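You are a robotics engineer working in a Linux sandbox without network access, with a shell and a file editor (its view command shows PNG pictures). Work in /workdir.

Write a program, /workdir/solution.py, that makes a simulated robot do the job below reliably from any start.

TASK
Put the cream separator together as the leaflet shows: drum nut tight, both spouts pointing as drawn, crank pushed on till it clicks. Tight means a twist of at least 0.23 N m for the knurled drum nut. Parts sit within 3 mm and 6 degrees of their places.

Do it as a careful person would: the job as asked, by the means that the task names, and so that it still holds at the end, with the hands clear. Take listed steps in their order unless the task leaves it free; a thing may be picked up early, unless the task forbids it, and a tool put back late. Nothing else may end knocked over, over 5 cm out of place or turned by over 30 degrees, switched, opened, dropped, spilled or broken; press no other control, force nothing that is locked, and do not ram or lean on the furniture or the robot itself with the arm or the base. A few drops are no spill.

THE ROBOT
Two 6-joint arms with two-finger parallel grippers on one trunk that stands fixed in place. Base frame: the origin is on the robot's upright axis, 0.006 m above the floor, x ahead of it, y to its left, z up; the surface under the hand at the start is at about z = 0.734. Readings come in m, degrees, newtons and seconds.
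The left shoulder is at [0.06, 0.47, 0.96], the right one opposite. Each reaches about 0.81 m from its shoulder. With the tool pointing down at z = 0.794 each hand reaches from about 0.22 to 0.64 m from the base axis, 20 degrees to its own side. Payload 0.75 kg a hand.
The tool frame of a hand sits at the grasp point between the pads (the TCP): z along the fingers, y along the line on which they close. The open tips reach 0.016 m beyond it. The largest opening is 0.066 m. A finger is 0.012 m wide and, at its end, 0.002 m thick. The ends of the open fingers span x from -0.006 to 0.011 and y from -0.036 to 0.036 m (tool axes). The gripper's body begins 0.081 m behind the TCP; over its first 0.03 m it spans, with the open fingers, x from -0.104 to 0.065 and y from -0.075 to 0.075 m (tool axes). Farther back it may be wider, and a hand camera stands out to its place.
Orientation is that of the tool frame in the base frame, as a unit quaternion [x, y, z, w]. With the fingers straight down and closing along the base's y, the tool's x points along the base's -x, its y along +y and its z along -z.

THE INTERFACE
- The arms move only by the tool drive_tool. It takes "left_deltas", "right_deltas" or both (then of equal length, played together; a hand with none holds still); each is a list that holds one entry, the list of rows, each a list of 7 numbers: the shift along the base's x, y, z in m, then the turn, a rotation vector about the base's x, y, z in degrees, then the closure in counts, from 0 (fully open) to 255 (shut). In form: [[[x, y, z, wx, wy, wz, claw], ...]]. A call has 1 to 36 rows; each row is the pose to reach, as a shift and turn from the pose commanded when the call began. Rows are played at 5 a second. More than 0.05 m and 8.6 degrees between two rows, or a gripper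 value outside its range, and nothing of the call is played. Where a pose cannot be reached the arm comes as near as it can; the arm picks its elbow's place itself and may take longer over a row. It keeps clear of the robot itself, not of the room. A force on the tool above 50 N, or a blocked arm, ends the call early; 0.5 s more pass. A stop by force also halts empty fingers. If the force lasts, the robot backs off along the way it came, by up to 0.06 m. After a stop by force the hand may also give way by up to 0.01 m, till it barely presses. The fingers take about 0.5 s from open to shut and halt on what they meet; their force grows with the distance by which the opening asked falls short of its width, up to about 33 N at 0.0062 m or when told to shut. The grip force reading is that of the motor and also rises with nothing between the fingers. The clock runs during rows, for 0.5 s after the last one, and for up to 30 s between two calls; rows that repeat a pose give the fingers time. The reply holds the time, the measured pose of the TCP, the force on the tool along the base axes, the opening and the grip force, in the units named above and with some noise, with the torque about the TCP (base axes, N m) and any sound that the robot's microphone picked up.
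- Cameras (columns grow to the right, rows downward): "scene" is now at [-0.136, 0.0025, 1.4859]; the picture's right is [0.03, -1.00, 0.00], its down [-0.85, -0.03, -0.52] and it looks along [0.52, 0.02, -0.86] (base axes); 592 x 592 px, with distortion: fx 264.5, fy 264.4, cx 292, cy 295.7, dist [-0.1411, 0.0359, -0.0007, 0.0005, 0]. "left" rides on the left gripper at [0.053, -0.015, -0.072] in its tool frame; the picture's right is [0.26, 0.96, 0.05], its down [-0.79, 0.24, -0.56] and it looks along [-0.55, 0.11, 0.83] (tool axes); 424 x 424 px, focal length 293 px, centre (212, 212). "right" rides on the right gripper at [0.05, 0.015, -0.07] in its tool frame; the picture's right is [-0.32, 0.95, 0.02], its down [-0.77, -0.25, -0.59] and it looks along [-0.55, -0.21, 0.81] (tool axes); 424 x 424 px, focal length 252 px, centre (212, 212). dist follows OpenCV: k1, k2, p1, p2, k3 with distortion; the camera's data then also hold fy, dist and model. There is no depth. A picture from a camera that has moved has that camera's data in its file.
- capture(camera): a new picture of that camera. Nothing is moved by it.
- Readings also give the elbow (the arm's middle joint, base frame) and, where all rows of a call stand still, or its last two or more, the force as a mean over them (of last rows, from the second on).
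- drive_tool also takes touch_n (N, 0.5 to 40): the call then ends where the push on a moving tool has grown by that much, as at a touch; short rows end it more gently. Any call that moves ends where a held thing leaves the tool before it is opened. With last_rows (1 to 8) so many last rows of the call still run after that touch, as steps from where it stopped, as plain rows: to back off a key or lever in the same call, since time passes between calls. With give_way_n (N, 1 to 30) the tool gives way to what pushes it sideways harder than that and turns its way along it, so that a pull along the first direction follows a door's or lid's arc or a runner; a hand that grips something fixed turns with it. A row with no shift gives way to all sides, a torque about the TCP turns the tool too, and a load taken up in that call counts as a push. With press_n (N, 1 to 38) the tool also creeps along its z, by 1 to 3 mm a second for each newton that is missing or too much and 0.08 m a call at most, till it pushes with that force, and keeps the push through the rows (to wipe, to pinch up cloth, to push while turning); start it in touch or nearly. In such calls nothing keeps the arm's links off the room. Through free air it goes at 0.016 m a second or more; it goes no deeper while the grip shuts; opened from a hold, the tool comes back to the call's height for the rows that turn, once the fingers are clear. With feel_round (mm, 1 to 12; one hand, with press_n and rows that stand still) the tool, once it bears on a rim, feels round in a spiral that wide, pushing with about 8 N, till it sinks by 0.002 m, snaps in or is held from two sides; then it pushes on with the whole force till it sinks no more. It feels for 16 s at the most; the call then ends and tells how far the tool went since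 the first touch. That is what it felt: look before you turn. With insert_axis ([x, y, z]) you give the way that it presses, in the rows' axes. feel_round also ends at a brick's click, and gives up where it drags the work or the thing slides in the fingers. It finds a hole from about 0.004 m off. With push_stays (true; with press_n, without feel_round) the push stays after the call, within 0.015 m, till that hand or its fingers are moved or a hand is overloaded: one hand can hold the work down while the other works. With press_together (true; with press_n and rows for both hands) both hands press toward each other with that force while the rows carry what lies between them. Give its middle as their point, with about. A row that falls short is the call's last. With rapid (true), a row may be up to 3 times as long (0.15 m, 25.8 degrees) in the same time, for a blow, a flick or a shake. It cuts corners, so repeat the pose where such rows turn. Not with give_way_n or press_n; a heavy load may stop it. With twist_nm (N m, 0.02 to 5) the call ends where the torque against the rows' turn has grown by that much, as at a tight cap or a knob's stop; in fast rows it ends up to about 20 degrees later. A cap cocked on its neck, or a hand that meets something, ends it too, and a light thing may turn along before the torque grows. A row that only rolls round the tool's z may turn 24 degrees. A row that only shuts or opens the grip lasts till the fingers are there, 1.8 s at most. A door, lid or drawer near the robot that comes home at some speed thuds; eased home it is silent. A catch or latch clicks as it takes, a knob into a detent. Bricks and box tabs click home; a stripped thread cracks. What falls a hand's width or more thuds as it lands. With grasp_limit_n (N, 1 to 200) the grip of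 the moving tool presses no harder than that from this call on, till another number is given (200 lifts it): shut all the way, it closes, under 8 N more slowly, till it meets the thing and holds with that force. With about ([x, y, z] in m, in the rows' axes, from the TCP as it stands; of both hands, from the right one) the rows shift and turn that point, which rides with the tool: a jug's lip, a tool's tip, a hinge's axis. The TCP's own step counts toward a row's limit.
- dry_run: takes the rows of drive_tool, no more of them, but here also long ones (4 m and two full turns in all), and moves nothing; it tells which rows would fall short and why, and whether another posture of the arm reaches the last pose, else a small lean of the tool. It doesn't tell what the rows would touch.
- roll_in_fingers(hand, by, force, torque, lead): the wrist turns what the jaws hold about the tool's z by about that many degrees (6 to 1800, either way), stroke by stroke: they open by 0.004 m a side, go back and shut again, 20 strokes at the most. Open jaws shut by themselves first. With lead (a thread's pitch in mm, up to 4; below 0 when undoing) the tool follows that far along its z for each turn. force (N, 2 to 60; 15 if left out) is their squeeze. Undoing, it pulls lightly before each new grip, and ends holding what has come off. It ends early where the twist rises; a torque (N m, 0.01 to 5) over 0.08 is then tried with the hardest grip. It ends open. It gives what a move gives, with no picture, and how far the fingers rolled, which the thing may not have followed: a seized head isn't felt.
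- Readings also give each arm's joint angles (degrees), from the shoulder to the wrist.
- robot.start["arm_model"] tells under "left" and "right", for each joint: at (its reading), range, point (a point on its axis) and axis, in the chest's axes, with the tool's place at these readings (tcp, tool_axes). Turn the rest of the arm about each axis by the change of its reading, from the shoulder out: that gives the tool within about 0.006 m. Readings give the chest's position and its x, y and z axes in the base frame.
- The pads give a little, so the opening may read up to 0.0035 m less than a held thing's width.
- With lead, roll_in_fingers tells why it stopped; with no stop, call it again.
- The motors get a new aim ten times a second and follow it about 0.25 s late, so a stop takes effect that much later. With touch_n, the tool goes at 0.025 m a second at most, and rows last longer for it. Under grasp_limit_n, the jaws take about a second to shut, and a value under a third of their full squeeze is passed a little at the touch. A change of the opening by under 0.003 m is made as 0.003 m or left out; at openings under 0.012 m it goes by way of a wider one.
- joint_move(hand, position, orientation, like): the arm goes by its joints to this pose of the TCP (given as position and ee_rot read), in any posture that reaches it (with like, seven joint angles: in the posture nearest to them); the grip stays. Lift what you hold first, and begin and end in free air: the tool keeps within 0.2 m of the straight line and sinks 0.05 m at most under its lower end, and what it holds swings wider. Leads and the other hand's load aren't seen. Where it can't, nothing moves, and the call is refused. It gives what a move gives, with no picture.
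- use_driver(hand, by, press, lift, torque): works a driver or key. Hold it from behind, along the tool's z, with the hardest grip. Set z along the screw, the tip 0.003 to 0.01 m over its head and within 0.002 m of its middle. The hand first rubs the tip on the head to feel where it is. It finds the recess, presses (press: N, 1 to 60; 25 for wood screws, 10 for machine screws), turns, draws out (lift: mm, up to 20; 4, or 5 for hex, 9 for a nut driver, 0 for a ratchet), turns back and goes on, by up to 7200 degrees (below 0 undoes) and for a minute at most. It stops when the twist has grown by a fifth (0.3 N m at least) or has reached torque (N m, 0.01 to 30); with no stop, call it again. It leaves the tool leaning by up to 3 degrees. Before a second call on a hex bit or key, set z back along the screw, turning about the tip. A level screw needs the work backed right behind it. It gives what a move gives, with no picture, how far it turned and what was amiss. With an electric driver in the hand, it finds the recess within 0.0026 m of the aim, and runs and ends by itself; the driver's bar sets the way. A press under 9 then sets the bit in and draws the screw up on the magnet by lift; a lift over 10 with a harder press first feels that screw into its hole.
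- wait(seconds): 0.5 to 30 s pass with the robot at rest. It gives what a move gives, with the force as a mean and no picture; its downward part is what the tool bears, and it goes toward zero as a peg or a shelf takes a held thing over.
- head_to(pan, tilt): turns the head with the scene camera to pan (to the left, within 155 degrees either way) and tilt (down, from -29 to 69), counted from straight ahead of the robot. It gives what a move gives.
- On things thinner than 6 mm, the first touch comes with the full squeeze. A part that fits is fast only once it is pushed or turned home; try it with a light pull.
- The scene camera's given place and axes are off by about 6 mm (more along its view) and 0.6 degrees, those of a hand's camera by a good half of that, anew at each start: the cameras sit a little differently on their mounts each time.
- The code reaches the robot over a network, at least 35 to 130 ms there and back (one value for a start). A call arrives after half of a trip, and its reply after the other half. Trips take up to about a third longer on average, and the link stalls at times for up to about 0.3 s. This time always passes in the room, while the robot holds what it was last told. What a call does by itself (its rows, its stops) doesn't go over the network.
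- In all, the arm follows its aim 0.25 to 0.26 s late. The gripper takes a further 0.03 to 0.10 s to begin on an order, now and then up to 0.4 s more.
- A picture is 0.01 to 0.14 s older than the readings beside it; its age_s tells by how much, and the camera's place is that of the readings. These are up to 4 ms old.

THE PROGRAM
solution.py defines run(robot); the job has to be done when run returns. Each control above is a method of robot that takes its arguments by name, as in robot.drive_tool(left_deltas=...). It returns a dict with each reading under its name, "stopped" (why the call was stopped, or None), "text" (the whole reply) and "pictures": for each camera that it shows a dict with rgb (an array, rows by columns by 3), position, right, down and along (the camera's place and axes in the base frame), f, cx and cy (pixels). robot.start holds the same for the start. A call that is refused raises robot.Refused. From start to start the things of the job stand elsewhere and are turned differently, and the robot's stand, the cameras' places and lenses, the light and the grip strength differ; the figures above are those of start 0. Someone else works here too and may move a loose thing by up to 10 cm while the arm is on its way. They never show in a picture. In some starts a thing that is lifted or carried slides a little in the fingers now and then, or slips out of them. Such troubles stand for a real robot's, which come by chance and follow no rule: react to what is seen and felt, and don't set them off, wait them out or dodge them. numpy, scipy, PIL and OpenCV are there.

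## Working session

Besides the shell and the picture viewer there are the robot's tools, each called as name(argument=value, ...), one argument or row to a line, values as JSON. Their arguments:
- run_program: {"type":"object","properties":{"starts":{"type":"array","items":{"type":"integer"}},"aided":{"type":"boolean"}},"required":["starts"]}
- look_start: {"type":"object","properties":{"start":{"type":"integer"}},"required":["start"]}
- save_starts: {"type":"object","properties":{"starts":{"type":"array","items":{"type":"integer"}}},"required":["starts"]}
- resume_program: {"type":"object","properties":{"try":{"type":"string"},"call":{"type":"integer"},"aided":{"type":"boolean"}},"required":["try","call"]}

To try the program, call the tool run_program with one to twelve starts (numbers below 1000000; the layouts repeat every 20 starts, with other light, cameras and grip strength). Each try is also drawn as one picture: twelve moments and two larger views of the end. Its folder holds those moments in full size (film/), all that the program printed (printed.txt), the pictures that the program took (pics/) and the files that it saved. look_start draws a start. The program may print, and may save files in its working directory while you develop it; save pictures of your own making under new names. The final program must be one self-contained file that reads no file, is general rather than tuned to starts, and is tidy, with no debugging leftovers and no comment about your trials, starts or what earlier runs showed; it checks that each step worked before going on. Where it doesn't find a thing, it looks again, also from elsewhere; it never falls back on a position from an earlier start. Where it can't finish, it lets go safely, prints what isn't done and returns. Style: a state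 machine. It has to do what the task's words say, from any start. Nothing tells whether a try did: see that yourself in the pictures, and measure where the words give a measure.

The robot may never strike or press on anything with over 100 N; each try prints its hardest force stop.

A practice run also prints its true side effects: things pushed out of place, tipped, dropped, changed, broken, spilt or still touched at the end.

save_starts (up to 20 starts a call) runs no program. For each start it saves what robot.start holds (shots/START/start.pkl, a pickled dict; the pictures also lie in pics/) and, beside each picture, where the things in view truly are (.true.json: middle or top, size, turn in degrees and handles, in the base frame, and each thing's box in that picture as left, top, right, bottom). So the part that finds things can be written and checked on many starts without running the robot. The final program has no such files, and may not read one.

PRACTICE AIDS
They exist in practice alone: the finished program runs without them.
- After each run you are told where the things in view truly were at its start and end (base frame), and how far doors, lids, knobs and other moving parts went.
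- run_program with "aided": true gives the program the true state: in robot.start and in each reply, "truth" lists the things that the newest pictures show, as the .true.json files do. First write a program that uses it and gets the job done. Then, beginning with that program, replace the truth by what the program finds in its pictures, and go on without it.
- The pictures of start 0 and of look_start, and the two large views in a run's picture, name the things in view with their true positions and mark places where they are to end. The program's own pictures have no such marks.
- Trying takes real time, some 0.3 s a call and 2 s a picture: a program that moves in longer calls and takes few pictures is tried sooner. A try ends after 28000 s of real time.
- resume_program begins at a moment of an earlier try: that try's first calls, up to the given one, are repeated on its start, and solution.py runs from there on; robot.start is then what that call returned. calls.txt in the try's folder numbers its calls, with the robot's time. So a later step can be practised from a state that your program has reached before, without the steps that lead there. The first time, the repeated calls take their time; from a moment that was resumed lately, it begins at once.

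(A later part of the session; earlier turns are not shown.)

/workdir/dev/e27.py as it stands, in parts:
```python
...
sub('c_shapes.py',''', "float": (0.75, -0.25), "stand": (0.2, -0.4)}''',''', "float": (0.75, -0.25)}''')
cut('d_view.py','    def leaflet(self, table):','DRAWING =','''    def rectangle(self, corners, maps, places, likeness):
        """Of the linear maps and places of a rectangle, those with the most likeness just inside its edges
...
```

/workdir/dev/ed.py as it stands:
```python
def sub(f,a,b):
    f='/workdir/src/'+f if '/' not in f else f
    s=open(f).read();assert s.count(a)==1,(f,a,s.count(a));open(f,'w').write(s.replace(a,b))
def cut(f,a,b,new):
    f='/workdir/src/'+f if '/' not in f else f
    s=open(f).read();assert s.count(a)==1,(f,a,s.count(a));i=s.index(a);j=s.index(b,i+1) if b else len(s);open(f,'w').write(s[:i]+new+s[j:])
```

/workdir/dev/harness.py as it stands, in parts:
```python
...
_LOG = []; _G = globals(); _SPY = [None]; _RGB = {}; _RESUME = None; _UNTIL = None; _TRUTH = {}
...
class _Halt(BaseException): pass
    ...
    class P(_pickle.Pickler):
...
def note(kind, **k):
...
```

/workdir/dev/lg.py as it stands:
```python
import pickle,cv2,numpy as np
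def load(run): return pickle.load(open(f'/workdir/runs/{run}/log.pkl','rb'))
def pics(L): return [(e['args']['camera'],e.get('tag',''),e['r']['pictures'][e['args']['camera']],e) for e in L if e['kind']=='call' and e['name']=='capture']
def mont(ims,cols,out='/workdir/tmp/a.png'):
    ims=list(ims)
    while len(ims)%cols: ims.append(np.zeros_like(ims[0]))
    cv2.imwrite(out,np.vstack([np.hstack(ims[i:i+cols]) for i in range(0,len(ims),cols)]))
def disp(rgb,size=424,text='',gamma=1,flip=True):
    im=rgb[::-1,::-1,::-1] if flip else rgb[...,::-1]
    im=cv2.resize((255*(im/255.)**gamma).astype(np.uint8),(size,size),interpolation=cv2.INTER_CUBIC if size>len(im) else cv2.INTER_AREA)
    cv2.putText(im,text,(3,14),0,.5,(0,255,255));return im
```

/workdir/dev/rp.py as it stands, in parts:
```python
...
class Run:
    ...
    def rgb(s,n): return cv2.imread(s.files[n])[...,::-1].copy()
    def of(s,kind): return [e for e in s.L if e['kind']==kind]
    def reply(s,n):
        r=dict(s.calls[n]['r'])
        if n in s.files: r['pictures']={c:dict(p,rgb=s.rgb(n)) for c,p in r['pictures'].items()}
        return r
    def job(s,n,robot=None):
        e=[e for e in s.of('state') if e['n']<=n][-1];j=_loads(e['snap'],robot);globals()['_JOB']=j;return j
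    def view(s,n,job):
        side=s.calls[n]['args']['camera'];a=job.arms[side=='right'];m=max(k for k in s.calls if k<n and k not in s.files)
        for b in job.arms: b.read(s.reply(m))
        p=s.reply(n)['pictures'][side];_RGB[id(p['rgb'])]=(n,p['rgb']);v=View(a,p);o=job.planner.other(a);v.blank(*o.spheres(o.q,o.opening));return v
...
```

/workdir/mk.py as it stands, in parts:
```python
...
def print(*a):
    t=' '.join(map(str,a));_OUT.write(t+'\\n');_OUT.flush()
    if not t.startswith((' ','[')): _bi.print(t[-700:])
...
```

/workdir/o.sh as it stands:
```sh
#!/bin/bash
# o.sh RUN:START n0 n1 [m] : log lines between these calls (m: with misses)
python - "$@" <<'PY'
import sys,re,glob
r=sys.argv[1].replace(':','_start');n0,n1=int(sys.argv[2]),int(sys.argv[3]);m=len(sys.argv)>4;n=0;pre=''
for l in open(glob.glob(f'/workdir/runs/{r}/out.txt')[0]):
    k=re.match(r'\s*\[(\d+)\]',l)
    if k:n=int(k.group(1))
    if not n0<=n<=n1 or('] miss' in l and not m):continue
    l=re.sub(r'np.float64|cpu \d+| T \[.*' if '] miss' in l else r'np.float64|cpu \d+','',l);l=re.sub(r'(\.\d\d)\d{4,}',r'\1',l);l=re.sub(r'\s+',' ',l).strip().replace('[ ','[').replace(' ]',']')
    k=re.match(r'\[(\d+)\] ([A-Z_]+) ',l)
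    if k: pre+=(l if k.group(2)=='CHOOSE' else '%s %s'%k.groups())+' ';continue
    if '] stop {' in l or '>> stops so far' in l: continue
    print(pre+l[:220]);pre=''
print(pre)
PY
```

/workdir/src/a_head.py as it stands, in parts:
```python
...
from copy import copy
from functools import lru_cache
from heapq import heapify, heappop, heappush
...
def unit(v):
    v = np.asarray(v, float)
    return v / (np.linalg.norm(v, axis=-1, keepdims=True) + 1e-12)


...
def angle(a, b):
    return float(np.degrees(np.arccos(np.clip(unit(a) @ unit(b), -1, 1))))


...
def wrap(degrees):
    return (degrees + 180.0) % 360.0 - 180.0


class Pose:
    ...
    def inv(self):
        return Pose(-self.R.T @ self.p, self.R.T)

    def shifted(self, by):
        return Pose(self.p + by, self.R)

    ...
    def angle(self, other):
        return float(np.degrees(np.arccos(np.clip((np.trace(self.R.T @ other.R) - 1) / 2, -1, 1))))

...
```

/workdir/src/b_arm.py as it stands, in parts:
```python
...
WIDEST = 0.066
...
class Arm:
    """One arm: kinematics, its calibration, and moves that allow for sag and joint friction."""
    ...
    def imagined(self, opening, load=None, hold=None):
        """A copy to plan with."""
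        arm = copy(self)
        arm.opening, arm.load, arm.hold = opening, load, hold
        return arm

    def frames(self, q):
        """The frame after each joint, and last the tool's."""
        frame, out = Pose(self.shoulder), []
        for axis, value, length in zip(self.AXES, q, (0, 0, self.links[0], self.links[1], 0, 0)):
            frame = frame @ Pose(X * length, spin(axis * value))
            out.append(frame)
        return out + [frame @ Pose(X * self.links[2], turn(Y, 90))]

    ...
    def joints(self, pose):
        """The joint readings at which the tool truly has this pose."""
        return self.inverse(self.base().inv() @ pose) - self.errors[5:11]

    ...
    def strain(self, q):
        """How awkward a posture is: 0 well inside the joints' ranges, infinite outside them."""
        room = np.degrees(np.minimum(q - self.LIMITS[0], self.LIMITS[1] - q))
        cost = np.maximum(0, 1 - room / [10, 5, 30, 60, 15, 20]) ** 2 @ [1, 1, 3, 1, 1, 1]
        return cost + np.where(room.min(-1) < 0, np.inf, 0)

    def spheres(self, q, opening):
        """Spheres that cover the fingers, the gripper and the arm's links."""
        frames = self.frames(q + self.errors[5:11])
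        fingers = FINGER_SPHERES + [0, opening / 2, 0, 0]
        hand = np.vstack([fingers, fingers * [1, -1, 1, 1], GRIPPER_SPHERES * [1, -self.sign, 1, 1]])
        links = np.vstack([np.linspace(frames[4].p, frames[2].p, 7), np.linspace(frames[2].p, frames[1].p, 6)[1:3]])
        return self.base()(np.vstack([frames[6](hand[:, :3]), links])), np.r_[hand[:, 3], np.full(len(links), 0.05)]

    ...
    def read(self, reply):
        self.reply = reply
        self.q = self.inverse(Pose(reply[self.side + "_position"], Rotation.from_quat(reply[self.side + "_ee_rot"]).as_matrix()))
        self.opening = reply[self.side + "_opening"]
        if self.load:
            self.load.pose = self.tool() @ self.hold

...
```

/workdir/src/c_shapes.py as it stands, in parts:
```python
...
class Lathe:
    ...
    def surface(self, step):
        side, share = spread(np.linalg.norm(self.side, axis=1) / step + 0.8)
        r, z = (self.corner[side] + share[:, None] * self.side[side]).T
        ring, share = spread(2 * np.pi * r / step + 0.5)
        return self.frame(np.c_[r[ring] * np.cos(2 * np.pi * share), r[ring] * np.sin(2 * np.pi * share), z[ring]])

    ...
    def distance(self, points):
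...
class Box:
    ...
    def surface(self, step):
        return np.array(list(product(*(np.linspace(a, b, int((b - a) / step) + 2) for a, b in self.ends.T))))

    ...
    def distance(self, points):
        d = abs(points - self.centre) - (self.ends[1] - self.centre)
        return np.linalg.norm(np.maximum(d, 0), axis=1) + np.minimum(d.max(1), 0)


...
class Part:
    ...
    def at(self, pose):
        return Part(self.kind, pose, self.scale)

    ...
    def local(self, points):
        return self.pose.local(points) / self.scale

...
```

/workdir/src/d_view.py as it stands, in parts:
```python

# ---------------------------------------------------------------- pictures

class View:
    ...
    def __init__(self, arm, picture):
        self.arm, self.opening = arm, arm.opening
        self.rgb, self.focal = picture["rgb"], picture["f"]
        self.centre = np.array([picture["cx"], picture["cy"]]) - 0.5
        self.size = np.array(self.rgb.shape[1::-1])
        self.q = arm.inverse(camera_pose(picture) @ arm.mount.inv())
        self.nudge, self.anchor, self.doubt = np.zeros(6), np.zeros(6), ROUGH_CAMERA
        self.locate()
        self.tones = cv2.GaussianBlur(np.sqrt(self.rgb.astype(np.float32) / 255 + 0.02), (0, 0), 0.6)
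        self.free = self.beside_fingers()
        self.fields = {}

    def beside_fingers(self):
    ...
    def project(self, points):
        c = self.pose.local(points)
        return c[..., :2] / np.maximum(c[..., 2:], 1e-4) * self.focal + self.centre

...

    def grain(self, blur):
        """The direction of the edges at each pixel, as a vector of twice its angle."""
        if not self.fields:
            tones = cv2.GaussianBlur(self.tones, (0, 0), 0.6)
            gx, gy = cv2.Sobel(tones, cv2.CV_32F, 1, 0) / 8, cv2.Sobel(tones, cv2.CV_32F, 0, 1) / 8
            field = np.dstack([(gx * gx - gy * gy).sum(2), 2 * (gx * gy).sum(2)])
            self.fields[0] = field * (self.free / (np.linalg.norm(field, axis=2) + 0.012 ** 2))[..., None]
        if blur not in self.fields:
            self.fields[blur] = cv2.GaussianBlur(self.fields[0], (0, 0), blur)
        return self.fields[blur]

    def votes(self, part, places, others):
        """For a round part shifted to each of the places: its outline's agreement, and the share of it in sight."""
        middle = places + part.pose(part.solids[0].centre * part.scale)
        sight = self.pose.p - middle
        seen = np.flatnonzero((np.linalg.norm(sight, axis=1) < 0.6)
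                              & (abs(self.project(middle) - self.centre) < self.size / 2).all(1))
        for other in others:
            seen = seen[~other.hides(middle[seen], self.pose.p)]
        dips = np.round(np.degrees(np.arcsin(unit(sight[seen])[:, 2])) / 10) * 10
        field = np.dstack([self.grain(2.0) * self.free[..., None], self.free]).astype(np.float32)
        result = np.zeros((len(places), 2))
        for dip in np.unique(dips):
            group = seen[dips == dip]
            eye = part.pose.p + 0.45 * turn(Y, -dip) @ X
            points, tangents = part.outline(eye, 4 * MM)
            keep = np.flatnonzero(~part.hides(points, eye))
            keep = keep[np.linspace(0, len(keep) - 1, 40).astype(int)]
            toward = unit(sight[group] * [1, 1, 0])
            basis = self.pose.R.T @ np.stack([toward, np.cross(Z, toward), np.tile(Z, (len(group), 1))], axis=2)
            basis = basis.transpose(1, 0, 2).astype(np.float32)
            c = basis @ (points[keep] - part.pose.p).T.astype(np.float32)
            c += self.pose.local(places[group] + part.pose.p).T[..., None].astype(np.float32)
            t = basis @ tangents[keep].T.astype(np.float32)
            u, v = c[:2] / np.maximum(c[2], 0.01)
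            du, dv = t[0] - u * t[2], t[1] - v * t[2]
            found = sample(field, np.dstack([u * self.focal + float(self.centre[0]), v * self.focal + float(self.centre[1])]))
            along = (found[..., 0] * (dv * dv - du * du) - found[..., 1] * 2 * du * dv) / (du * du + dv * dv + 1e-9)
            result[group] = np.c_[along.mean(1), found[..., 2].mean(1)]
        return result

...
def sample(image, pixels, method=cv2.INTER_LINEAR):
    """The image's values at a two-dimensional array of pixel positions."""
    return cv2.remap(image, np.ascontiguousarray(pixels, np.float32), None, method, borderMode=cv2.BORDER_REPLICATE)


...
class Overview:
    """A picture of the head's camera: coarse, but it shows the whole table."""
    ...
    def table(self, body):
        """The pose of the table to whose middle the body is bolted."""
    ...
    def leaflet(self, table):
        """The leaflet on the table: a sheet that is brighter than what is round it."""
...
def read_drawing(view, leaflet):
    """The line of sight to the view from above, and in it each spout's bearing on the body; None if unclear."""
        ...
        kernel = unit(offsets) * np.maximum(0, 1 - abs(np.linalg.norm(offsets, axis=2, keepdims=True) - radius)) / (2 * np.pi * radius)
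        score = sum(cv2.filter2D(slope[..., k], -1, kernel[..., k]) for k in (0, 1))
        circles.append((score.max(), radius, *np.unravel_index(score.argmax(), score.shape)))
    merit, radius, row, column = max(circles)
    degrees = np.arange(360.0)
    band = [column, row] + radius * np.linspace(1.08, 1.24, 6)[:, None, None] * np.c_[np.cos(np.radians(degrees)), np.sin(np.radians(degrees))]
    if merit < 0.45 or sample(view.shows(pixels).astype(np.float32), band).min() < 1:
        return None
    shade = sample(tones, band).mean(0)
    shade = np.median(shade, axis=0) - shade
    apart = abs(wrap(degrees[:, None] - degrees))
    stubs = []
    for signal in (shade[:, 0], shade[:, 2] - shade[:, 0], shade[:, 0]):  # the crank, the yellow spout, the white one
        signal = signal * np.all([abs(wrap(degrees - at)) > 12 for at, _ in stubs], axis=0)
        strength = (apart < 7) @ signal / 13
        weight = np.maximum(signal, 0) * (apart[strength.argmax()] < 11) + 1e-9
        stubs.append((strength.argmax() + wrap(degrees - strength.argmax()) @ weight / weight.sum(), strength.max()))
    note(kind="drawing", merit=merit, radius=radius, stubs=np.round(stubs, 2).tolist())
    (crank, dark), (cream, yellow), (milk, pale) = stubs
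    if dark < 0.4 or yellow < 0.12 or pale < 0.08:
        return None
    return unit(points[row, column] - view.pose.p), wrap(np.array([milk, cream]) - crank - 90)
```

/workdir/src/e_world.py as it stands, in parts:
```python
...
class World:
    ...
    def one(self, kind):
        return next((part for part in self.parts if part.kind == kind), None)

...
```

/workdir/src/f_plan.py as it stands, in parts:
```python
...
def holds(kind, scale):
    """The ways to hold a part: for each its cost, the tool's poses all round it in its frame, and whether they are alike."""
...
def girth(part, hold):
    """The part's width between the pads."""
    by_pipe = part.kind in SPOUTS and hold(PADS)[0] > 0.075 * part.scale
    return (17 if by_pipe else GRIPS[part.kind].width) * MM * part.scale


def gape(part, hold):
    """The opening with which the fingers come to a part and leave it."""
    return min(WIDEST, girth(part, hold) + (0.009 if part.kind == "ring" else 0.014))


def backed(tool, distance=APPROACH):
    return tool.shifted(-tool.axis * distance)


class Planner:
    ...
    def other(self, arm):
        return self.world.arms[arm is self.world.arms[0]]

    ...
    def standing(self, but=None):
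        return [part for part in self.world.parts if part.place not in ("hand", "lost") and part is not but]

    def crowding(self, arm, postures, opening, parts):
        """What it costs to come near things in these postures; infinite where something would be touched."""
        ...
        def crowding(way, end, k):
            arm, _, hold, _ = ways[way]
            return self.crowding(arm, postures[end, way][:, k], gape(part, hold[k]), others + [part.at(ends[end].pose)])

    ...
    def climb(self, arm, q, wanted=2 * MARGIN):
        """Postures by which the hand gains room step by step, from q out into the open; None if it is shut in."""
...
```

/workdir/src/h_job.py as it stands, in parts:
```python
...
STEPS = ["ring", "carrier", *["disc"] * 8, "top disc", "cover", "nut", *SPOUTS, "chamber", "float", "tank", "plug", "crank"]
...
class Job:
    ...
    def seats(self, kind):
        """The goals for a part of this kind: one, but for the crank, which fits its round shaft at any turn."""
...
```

View /workdir/tmp/a.png

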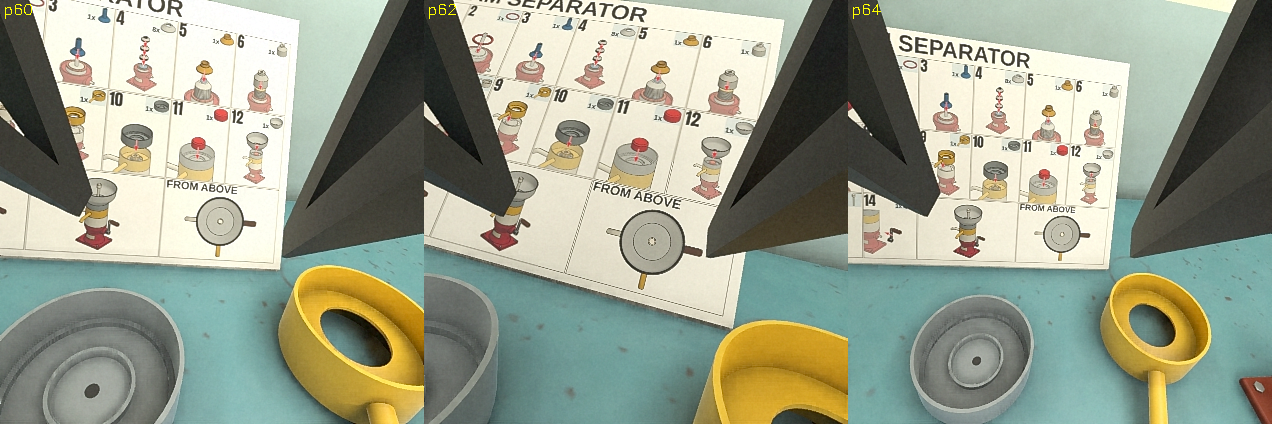

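```bash
cd /workdir/dev && cat > e29.py <<'E'
from ed import *
cut('d_view.py','    shade = sample(tones, band).mean(0)','    note(kind="drawing"','''    shade = sample(tones, band)
    shade = np.median(shade, axis=1, keepdims=True) - shade
    apart = abs(wrap(degrees[:, None] - degrees))
    stubs = []
    for signal in (shade[..., 0], shade[..., 2] - shade[..., 0], shade[..., 0]):  # the crank, the yellow spout, the white one
        signal = signal * np.all([abs(wrap(degrees - at)) > 12 for at, _ in stubs], axis=0)
        strength = (signal @ (apart < 7) / 13).min(0)  # unlike the caption, a stub reaches right up to the circle
        weight = np.maximum(signal.min(0), 0) * (apart[strength.argmax()] < 11) + 1e-9
        stubs.append((strength.argmax() + wrap(degrees - strength.argmax()) @ weight / weight.sum(), strength.max()))
    note(kind="second", s=np.sort(strength[apart[strength.argmax()] > 20])[-1])
''')
E
python e29.py; cat > t25.py <<'E'
from rp import *
import io,contextlib
for d in sorted(glob.glob('/workdir/runs/02[78]_*/log.pkl')):
    R=Run(d.split('/')[3]);j=R.job(58);b=j.world.one('body');o=Overview(R.reply(min(R.files))['pictures']['scene'])
    lf=getattr(j,'leaflet',None) or o.leaflet(o.table(b.pose));end=[e['n'] for e in R.of('state') if e['state']=='choose']+[70];out=[]
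    for n in sorted(R.files):
        if 58<n<=end[0]:
            with contextlib.redirect_stdout(io.StringIO()): r=read_drawing(R.view(n,j),lf)
            out.append('None' if r is None else '%.0f %.0f (%.2f/%.2f y%.2f)'%(*r[1],_LOG[-1]['stubs'][2][1],_LOG[-2]['s'],_LOG[-1]['stubs'][1][1]))
    print(d.split('/')[3],' | '.join(out))
E
python t25.py; /usr/bin/time -v python t21.py 027:4 2>&1 | grep Maxim
```

```text
Traceback (most recent call last):
  File "/workdir/dev/t25.py", line 9, in <module>
    out.append('None' if r is None else '%.0f %.0f (%.2f/%.2f y%.2f)'%(*r[1],_LOG[-1]['stubs'][2][1],_LOG[-2]['s'],_LOG[-1]['stubs'][1][1]))
                                                                             ^^^^
NameError: name '_LOG' is not defined
```

```bash
cd /workdir && cat dev/why.py; ./o.sh 028:115 860 880; ./o.sh 028:111 845 871; grep -B3 -A8 "left the tool" runs/028_start107/out.txt | cut -c1-170 | head -30;  grep -B3 -A8 -m1 "left the tool" runs/028_start111/out.txt | cut -c1-170 | head -30
```

```text
def why(P,part,end,rise=.045,arms=None):
    w=P.world
    for arm in arms or w.arms:
        for lean,hold in holds(part.kind,w.scale):
            c=Counter()
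            for yaw in range(0,360,10):
                tool=end@Pose(R=turn(Z,yaw))@hold;q=np.array([arm.joints(t) for t in(tool,backed(tool),tool.shifted(Z*rise))])
                if arm.strain(q).max()<np.inf:
                    worst=(1,'')
                    for k in(0,1):
                        ce,r=arm.spheres(q[k],gape(part))
                        if not P.indoors(ce): worst=min(worst,(-1,'wall'))
                        g=ce[:,2]-w.table-r;worst=min(worst,(g.min(),'table'))
                        for o in P.standing(part)+[part.at(end),P.stand]:
                            g=o.distance(ce)-r;worst=min(worst,(g.min(),'%s/r%.0f'%(o.kind,r[g.argmin()]*1e3)))
                    c['ok' if worst[0]>0 else worst[1]]+=1
            if c: print(part.kind,arm.side,lean,dict(c.most_common(5)))
def near(P,arm,q):
    ce,r=arm.spheres(q,arm.opening)
    if arm.load:
        pts=arm.load.at(arm.tool(q)@arm.hold).surface(.02);ce=np.vstack([ce,pts]);r=np.r_[r,np.full(len(pts),.003)]
    L=[((o.distance(ce)-r).min(),o.kind,(o.distance(ce)-r).argmin()) for o in P.standing()+[P.stand]]+[((ce[:,2]-r-P.world.table).min(),'table',0),(P.apart(arm,ce,r)-.02,'other',0)]
    g,k,i=min(L);return '%s %.0f r%.0f'%(k,g*1e3,r[i]*1e3)
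[872] CHOOSE 18 plug 872 SEARCH find plug 14 11 11 [0.405, -0.165]
[878] CHOOSE 18 plug 878 SEARCH wall 2232 calls 878

845 GRASP 851 LIFT 852 CARRY 853 ALIGN track tank [856, 855] merit 68 59 68 68 68 69 moved [3.5 -0.5 1.4] [0. -1.8 -0.8] on body [2.6 -0.9 296.1]
856 LOWER 862 RELEASE 865 VERIFY track tank [866, 867] merit 76 72 75 74 58 moved [-2.8 0.3 1.2] [1.1 0.2 0.] on body [-2.8 0.4 271.6]
track tank [866, 867, 869] merit 77 75 76 76 56 moved [-1.4 -0.7 -0.4] [0.1 0.2 0.] on body [-1.5 -0.7 269.9]
[869] CHOOSE 18 plug no plan
Giving up: no hand can bring the plug to its place.
869 GIVE_UP 869 FINISH 871 REPORT Not done: 1 x plug, 1 x crank
wall 2153 calls 871

   [474] miss [ 1.2 -0.1  1. ] 0.3deg open 43.0 F [-16.9  -3.1   7.3] T [-0.18, -0.13, -0.18]
   [475] miss [ 0.3 -0.7  0.8] 0.3deg open 43.0 F [-14.2  -4.8   5.9] T [0.15, 0.04, 0.31]
[476] LIFT 12 nut  cpu 67
   [477] stop {'text': '', 'stopped': 'stopped in row 6 (right hand): the held thing left the tool; the commanded pose is now the measured one'}
lift: stopped in row 6 (right hand): the held thing left the tool; the commanded pose is now the measured one
[477] RECOVER 12 nut  cpu 67
[481] CHOOSE 12 nut  cpu 67
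[481] SEARCH 12 nut  cpu 67
   find nut 80 34 30 [0.548, -0.107]
[488] CHOOSE 12 nut  cpu 67
   plan 4.14 right lean 55 q [ 52. -17.  54. -68.  56. 116.] [ 55. -29.  37.   4.  27.  -2.]
[488] APPROACH 12 nut  cpu 67
   track nut [492] merit 71 71 71 71 moved [-0.5  0.4 -0.3] [-0.  0.  0.] on body 
   [805] miss [ 0.2  2.3 -0.4] 0.0deg open 15.8 F [-20.   -1.3   1.4] T [0.13, -0.23, 0.01]
   [806] miss [ 0.3  0.2 -0.3] 0.0deg open 15.8 F [-15.3   0.1   0.6] T [0.09, -0.35, 0.05]
[807] LIFT 17 tank  cpu 116
   [808] stop {'text': '', 'stopped': 'stopped in row 7 (right hand): the held thing left the tool; the commanded pose is now the measured one'}
lift: stopped in row 7 (right hand): the held thing left the tool; the commanded pose is now the measured one
[808] RECOVER 17 tank  cpu 116
[812] CHOOSE 17 tank  cpu 116
[812] SEARCH 17 tank  cpu 116
   find tank 81 [0.67, -0.356]
[817] CHOOSE 17 tank  cpu 117
   plan 0.16 right lean 17 q [ 21. -32.  52.  -6.  53.  -8.] [ 72. -53.  90.  -9.  36.  -3.]
[817] APPROACH 17 tank  cpu 118
```

```bash
cd /workdir/dev && sed -i 's/^import io,contextlib/import io,contextlib\nfrom rp import _LOG/' t25.py && python t25.py; echo "
import resource;print('rss',resource.getrusage(0).ru_maxrss//1000)" >> t21.py; python t21.py 027:4 | tail -1; cd ..; ./o.sh 028:115 795 850 | cut -c1-200; grep ' find plug' runs/028_start115/out.txt
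```

```text
027_start1 89 178 (0.27/0.02 y0.43) | 90 180 (0.24/0.02 y0.41)
027_start2 90 179 (0.22/0.01 y0.33) | 89 179 (0.16/0.01 y0.35)
027_start3 90 179 (0.25/0.00 y0.46) | 90 180 (0.20/0.05 y0.51)
027_start4 88 179 (0.18/0.00 y0.44) | 89 179 (0.19/0.00 y0.53) | 88 179 (0.15/0.02 y0.35)
027_start6 90 180 (0.26/0.02 y0.40) | None | 89 180 (0.20/0.02 y0.38)
027_start7 89 180 (0.24/0.02 y0.30) | 90 179 (0.21/0.01 y0.30) | 90 -179 (0.20/0.02 y0.33) | 91 180 (0.30/0.07 y0.39) | 90 -180 (0.19/0.01 y0.21) | 90 179 (0.24/0.02 y0.30)
027_start8 89 180 (0.23/0.02 y0.36) | 91 -180 (0.20/0.02 y0.40)
027_start9 88 179 (0.22/0.01 y0.39) | 89 180 (0.19/0.01 y0.41)
028_start100 90 179 (0.26/0.02 y0.36) | 89 179 (0.21/0.03 y0.40)
028_start107 90 -180 (0.24/0.02 y0.35) | 90 180 (0.21/0.00 y0.33)
028_start110 90 -180 (0.23/0.01 y0.39) | 89 179 (0.26/0.00 y0.42) | 88 179 (0.26/0.04 y0.43)
028_start111 90 179 (0.19/0.00 y0.53) | 89 179 (0.20/0.00 y0.59)
028_start113 89 180 (0.24/0.01 y0.37) | 89 179 (0.21/0.02 y0.40)
028_start115 88 179 (0.17/0.00 y0.39) | 90 -180 (0.15/0.00 y0.42) | 90 180 (0.15/0.00 y0.40)
028_start116 90 179 (0.24/0.02 y0.46) | None | 89 179 (0.19/0.01 y0.48)
028_start117 91 180 (0.18/0.01 y0.55) | 89 179 (0.23/0.03 y0.59) | 90 179 (0.16/0.00 y0.45)
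028_start118 90 180 (0.27/0.03 y0.50) | 90 180 (0.24/0.01 y0.51) | 89 179 (0.25/0.03 y0.54)
028_start119 None | 89 -180 (0.18/0.02 y0.30) | 89 179 (0.16/0.01 y0.17)
rss 490
802 RELEASE 805 VERIFY track tank [806, 807] merit 82 80 80 78 42 moved [0.2 0.9 -0.9] [-0.1 0. -0.] on body [0.2 0.9 269.4]
[807] CHOOSE 18 plug plan 2.25 right lean -30 q [45. -39. 65. 32. 50. 108.] [58. -34. 55. -27. 83. -55.]
807 APPROACH track plug [810] merit 66 66 66 66 65 moved [1. 0.2 0.8] [-0. -0. 0.] on body
810 GRASP 816 LIFT 817 CARRY 819 ALIGN track plug [820] merit 60 57 60 58 59 58 moved [1.5 -2.7 0.3] [-1.2 -1.1 2.9] on body [-81.4 -185. 49.7]
820 LOWER 828 RELEASE [831] CHOOSE 18 plug plan 1.60 left lean -60 q [-69. -26. 58. 83. 34. 76.] [-52. -62. 68. 46. 37. 125.]
831 APPROACH track plug [836] merit 10 -3 10 10 10 10 moved [-2.4 7.7 -3.3] [-0. 0. -0.] on body
836 SEARCH find plug 11 10 10 [0.412, -0.19]
[842] CHOOSE 18 plug 842 SEARCH find plug 25 22 17 [0.237, 0.308]
find crank 71 27 25 [0.454, -0.126]
find stand 79 32 24 [0.405, -0.033]
find plug 25 22 17 [0.237, 0.308]

   find plug 61 22 16 [0.404, -0.013]
   find plug 11 10 10 [0.412, -0.19]
   find plug 25 22 17 [0.237, 0.308]
   find plug 25 22 17 [0.237, 0.308]
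   find plug 14 11 11 [0.405, -0.165]
```

```bash
cd /workdir/dev && cat > e30.py <<'E'
from ed import *
sub('d_view.py','''    note(kind="second", s=np.sort(strength[apart[strength.argmax()] > 20])[-1])
''','')
cut('d_view.py','        if not self.fields:','    def votes(','''        return cv2.GaussianBlur(self.field, (0, 0), blur)

''')
sub('d_view.py','''        self.fields = {}
''','')
sub('d_view.py','''    def grain(self, blur):
        """The direction of the edges at each pixel, as a vector of twice its angle."""
''','''    @cached_property
    def field(self):
        """The direction of the edges at each pixel, as a vector of twice its angle."""
        tones = cv2.GaussianBlur(self.tones, (0, 0), 0.6)
        gx, gy = cv2.Sobel(tones, cv2.CV_32F, 1, 0) / 8, cv2.Sobel(tones, cv2.CV_32F, 0, 1) / 8
        field = np.dstack([(gx * gx - gy * gy).sum(2), 2 * (gx * gy).sum(2)])
        return field * (self.free / (np.linalg.norm(field, axis=2) + 0.012 ** 2))[..., None]

    def grain(self, blur):
''')
sub('a_head.py','import lru_cache','import cached_property, lru_cache')
E
python e30.py; python t21.py 027:4 | cut -c1-60; cat > why.py <<'E'
from rp import *
def why(P,part,end,rise=.045,out=Z):
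    w=P.world
    for arm in w.arms:
        for cost,hold,alike in holds(part.kind,w.scale):
            c=Counter();best=99
            for k in range(len(hold.p)):
                tool=end@hold[k];q=np.array([arm.joints(t) for t in(tool,backed(tool),tool.shifted(out*rise))])
                if arm.strain(q).max()==np.inf:
                    bad=((q<arm.LIMITS[0])|(q>arm.LIMITS[1])).any(0)
                    if not bad[2]: c['q%d'%(bad.argmax()+1)]+=1
                    continue
                worst=(1,'')
                for i in range(3):
                    ce,r=arm.spheres(q[i],gape(part,hold[k]))
                    g=ce[:,2]-w.table-r;worst=min(worst,(g.min(),'table'))
                    for o in P.standing(part)+[part.at(end)]+w.room:
                        g=o.distance(ce)-r;worst=min(worst,(g.min(),'%s/r%.0f'%(o.kind,r[g.argmin()]*1e3)))
                if worst[0]>0:
                    empty,loaded=arm.imagined(WIDEST),arm.imagined(girth(part,hold[k]),part,hold[k].inv())
                    ok=P.climb(empty,q[1]) and P.climb(loaded,q[2]);c['ok' if ok else 'shut']+=1
                    if ok: best=min(best,arm.strain(q).max()+P.crowding(arm,q,gape(part,hold[k]),P.standing(part)+[part.at(end)]))
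                else: c[worst[1]]+=1
            if c: print('  ',arm.side,'%.0f'%(angle(hold[0].axis,-Z)*np.sign(-hold[0].R[2,0]+1e-6)),dict(c.most_common(5)),'%.1f'%best if best<99 else '')
def near(P,arm,q):
    ce,r=arm.spheres(q,arm.opening)
    if arm.load:
        pts=arm.load.at(arm.tool(q)@arm.hold).surface(.02);ce=np.vstack([ce,pts]);r=np.r_[r,np.full(len(pts),.003)]
    L=[((o.distance(ce)-r).min(),o.kind,(o.distance(ce)-r).argmin()) for o in P.standing()+P.world.room]+[((ce[:,2]-r-P.world.table).min(),'table',0),(P.apart(arm,ce,r)-.02,'other',0)]
    g,k,i=min(L);return '%s %.0f r%.0f'%(k,g*1e3,r[i]*1e3)
if __name__=='__main__':
    R=Run(sys.argv[1]);j=R.job(int(sys.argv[2]));kind=STEPS[j.done];p=[p for p in j.world.parts if p.kind==kind and p.place!='machine'][0]
    print(sys.argv[1],kind,p.pose.p*1e3,'body',j.world.one('body').pose.p*1e3);why(j.planner,p,p.pose)
    if len(sys.argv)>3: g=j.seats(kind)[0];print(' goal');why(j.planner,p,g.pose,g.rise,g.out)
E
python why.py 028:113 9999; python why.py 028:116 9999;  python why.py 028:119 9999 g | grep -v " right -\| right [0-4]"; python why.py 028:111 9999 g; python why.py 028:115 807 g
```

```text
027:4 49s tank 77 |milk spout 81 27 22 |cream spout 87 2 1 |
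   table [-5.  20.5 -0.7] 2.7 leaflet [226. 404.  -0.] 1.00 
   off [('float', 3), ('ring', 6), ('tank', 9999), ('chamber
rss 348
028:113 top disc [654.9  76.6 745.2] body [491.8 138.7 745.2]
   left 35 {'q2': 3} 
   left 45 {'disc/r50': 3, 'q2': 2, 'body/r21': 1, 'body/r17': 1} 
   left 55 {'q2': 2, 'body/r21': 2, 'q5': 2, 'carrier/r50': 1, 'disc/r50': 1} 
   left -45 {'body/r31': 3, 'body/r21': 2, 'q6': 1, 'q2': 1} 
   left -60 {'q2': 3, 'body/r21': 2, 'q5': 2, 'body/r42': 1, 'body/r50': 1} 
028:116 cover [656.2  44.9 742.6] body [516.5  93.3 742.6]
   left 45 {'body/r50': 2, 'disc/r21': 1, 'body/r17': 1} 
   left 55 {'body/r21': 2, 'q5': 2, 'top disc/r50': 1, 'disc/r42': 1} 
   left -45 {'q6': 2, 'disc/r21': 1, 'body/r50': 1} 
   left -60 {'q2': 2, 'body/r21': 2, 'q5': 2, 'top disc/r50': 1, 'body/r31': 1} 
028:119 float [ 368.3 -393.4  749.3] body [549.2  -7.5 749.3]
   right 55 {'q6': 14, 'ok': 11, 'tank/r40': 5, 'tank/r21': 4, 'q4': 2} 1.1
 goal
   left 45 {'chamber/r10': 1} 
   left 55 {'chamber/r10': 7} 
   left -45 {'q6': 2, 'chamber/r10': 1} 
   left -60 {'chamber/r10': 8, 'q6': 1} 
   right 55 {'chamber/r10': 8} 
028:111 plug [661.7 101.6 750.8] body [504.5 129.5 744.9]
   left 35 {'tank/r50': 1} 
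   left 45 {'tank/r50': 3, 'float/r50': 2, 'cream spout/r21': 1, 'chamber/r50': 1} 
   left 55 {'tank/r50': 3, 'milk spout/r21': 3, 'q5': 2, 'nut/r50': 1} 
   left -45 {'tank/r50': 3, 'float/r50': 2, 'cream spout/r21': 1, 'q6': 1} 
   left -60 {'q5': 3, 'milk spout/r21': 2, 'cream spout/r21': 1, 'float/r50': 1, 'body/r31': 1} 
 goal
   left 45 {'ok': 6} 0.7
   left 55 {'ok': 9} 2.3
   left -45 {'ok': 5, 'q6': 2} 1.0
   left -60 {'ok': 10, 'q6': 1} 0.3
028:115 plug [404.3 -12.6 752.8] body [493.5  54.5 747.2]
   left 15 {'tank/r50': 7, 'tank/r31': 4, 'cream spout/r21': 4, 'tank/r40': 1} 
   left 25 {'tank/r50': 7, 'cream spout/r21': 5, 'tank/r31': 4} 
   left 35 {'cream spout/r21': 6, 'tank/r50': 5, 'cream spout/r40': 3, 'tank/r31': 2} 
   left 45 {'cream spout/r21': 5, 'tank/r50': 3, 'cream spout/r40': 3, 'shut': 2, 'q5': 2} 
   left 55 {'cream spout/r21': 4, 'shut': 3, 'milk spout/r21': 2, 'q5': 2, 'tank/r50': 1} 
   left -30 {'tank/r50': 5, 'cream spout/r21': 5, 'cream spout/r40': 2, 'q6': 2, 'shut': 1} 1.7
   left -45 {'cream spout/r21': 4, 'tank/r50': 3, 'cream spout/r40': 3, 'q5': 2, 'chamber/r50': 1} 0.6
   left -60 {'cream spout/r21': 6, 'shut': 4, 'disc/r40': 1, 'cream spout/r42': 1, 'milk spout/r40': 1} 
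   right 0 {'tank/r50': 34, 'q6': 2} 
   right 15 {'tank/r31': 12, 'cream spout/r21': 3, 'chamber/r21': 2, 'tank/r50': 2} 
   right 25 {'tank/r31': 13, 'chamber/r21': 3, 'cream spout/r21': 2} 
   right 35 {'tank/r31': 12, 'cream spout/r21': 5, 'chamber/r21': 1} 
   right 45 {'shut': 8, 'cream spout/r21': 4, 'q5': 3, 'chamber/r21': 2, 'tank/r31': 1} 
   right 55 {'shut': 12, 'cream spout/r21': 3, 'q5': 2} 
   right -30 {'ok': 9, 'cream spout/r21': 5, 'q6': 2, 'chamber/r21': 2} 0.0
   right -45 {'shut': 9, 'cream spout/r21': 4, 'q5': 3, 'milk spout/r21': 1, 'chamber/r21': 1} 
   right -60 {'shut': 14, 'cream spout/r21': 2, 'q4': 1} 
 goal
   left 55 {'ok': 7} 2.0
   left -45 {'q6': 2, 'ok': 1} 3.3
   left -60 {'ok': 8, 'q6': 1} 0.1
```

```bash
cd /workdir/dev && python - <<'E'
from ed import *
sub('d_view.py','    def grain(self, blur):','    @lru_cache(16)\n    def grain(self, blur):')
E
cat > t26.py <<'E'
from rp import *
ims=[];C=[]
for name in ('028:117','028:118','028:100','028:115'):
    R=Run(name);j=R.job(100)
    if not C: m=R.of('start')[0]['r']['arm_model']['left'];print(m['range'],m['at'],np.degrees(Arm(type('r',(),{'start':R.of('start')[0]['r']}),'left').q))
    for n in sorted(R.files)[1:]:
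        side=R.calls[n]['args']['camera'];a=j.arms[side=='right'];o=j.arms[side!='right'];m=max(k for k in R.calls if k<n and k not in R.files)
        for b in j.arms: b.load=None;b.read(R.calls[m]['r'])
        eye=a.tool()@a.eye();f=o.frames(o.q);c=eye.local([f[4].p,f[6]([0,0,-.1])])
        if (c[:,2]>0).all() and (abs(c[:,:2]/c[:,2:]-[0,.2])<[.35,.4]).all(): C.append((c[0,2],name,n,unit(f[4].local(eye.p))))
C.sort(key=lambda c:c[0]);S=[]
for c in C:
    if all(angle(c[3],s[3])>22 for s in S): S.append(c)
for _,name,n,_ in S[:6]:
    R=Run(name);j=R.job(n);v=R.view(n,j);o=j.planner.other(v.arm);ce,r=o.spheres(o.q,o.opening)
    im=cv2.resize((255*(v.rgb[...,::-1]/255.)**.6).astype(np.uint8),None,fx=2,fy=2,interpolation=cv2.INTER_CUBIC)
    for p,d,rr in zip(v.project(ce)*2+.5,v.pose.local(ce)[:,2],r):
        if rr>.012: cv2.circle(im,tuple(map(int,p)),int(2*rr*v.focal/d),(0,255,0),1)
    c=np.clip(v.project(ce[130])*2,230,848-230).astype(int);ims.append(im[c[1]-230:c[1]+230,c[0]-230:c[0]+230][::-1,::-1].copy())
mont(ims,3)
E
python t26.py
```

```text
[[-175.0, 175.0], [-104.0, 70.0], [0.0, 0.0], [2.0, 178.0], [-175.0, 175.0], [-105.0, 126.0], [-175.0, 175.0]] [61.82, 31.31, 0.0, 35.76, -0.01, 113.72, 61.72] [-61.8 -47.3  24.3   0.  113.8 -61.8]
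[[-175.0, 175.0], [-104.0, 70.0], [0.0, 0.0], [2.0, 178.0], [-175.0, 175.0], [-105.0, 126.0], [-175.0, 175.0]] [59.64, 9.96, 0.0, 69.91, -0.01, 100.87, 59.6] [-59.6 -68.8  58.6  -0.  100.9 -59.6]
```

View /workdir/tmp/a.png

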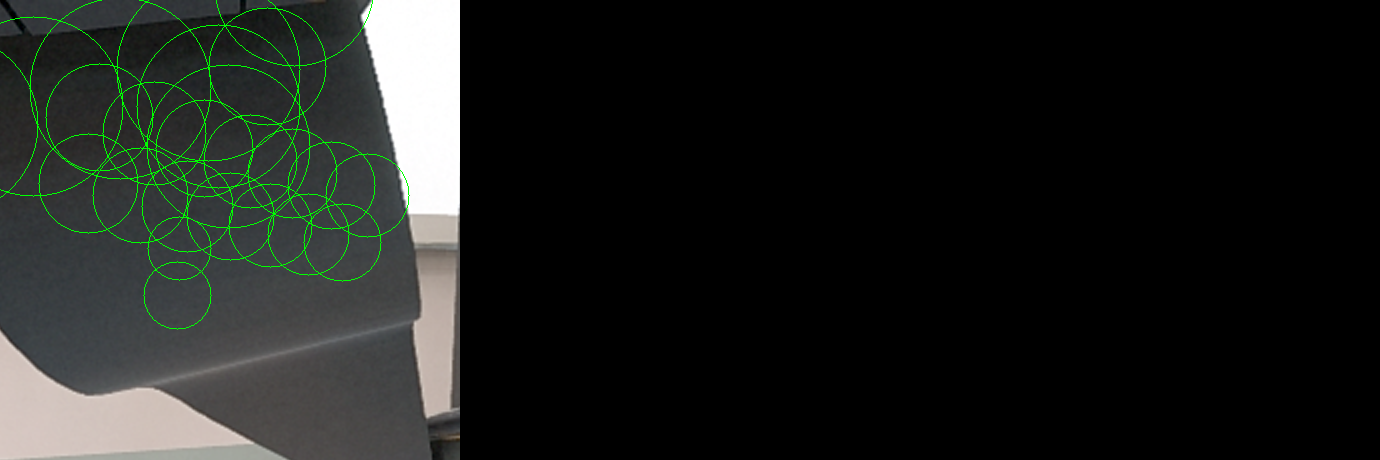

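```bash
cd /workdir/dev && sed -i 's/if not C: m=.*$/pass/; s/<\[.35,.4\]).all(): C.append/<[.62,.45]).all() and a.opening>.06: C.append/; s/for name in (.028:117.*/for name in [d.split("\/")[3] for d in glob.glob("\/workdir\/runs\/02[78]_*\/log.pkl")]:/; s/R=Run(name);j=R.job(100)/R=Run(name);j=R.job(58)/' t26.py && sed -i 's/>22 for s in S/>18 for s in S/' t26.py && python t26.py
```

```text
(no output)
```

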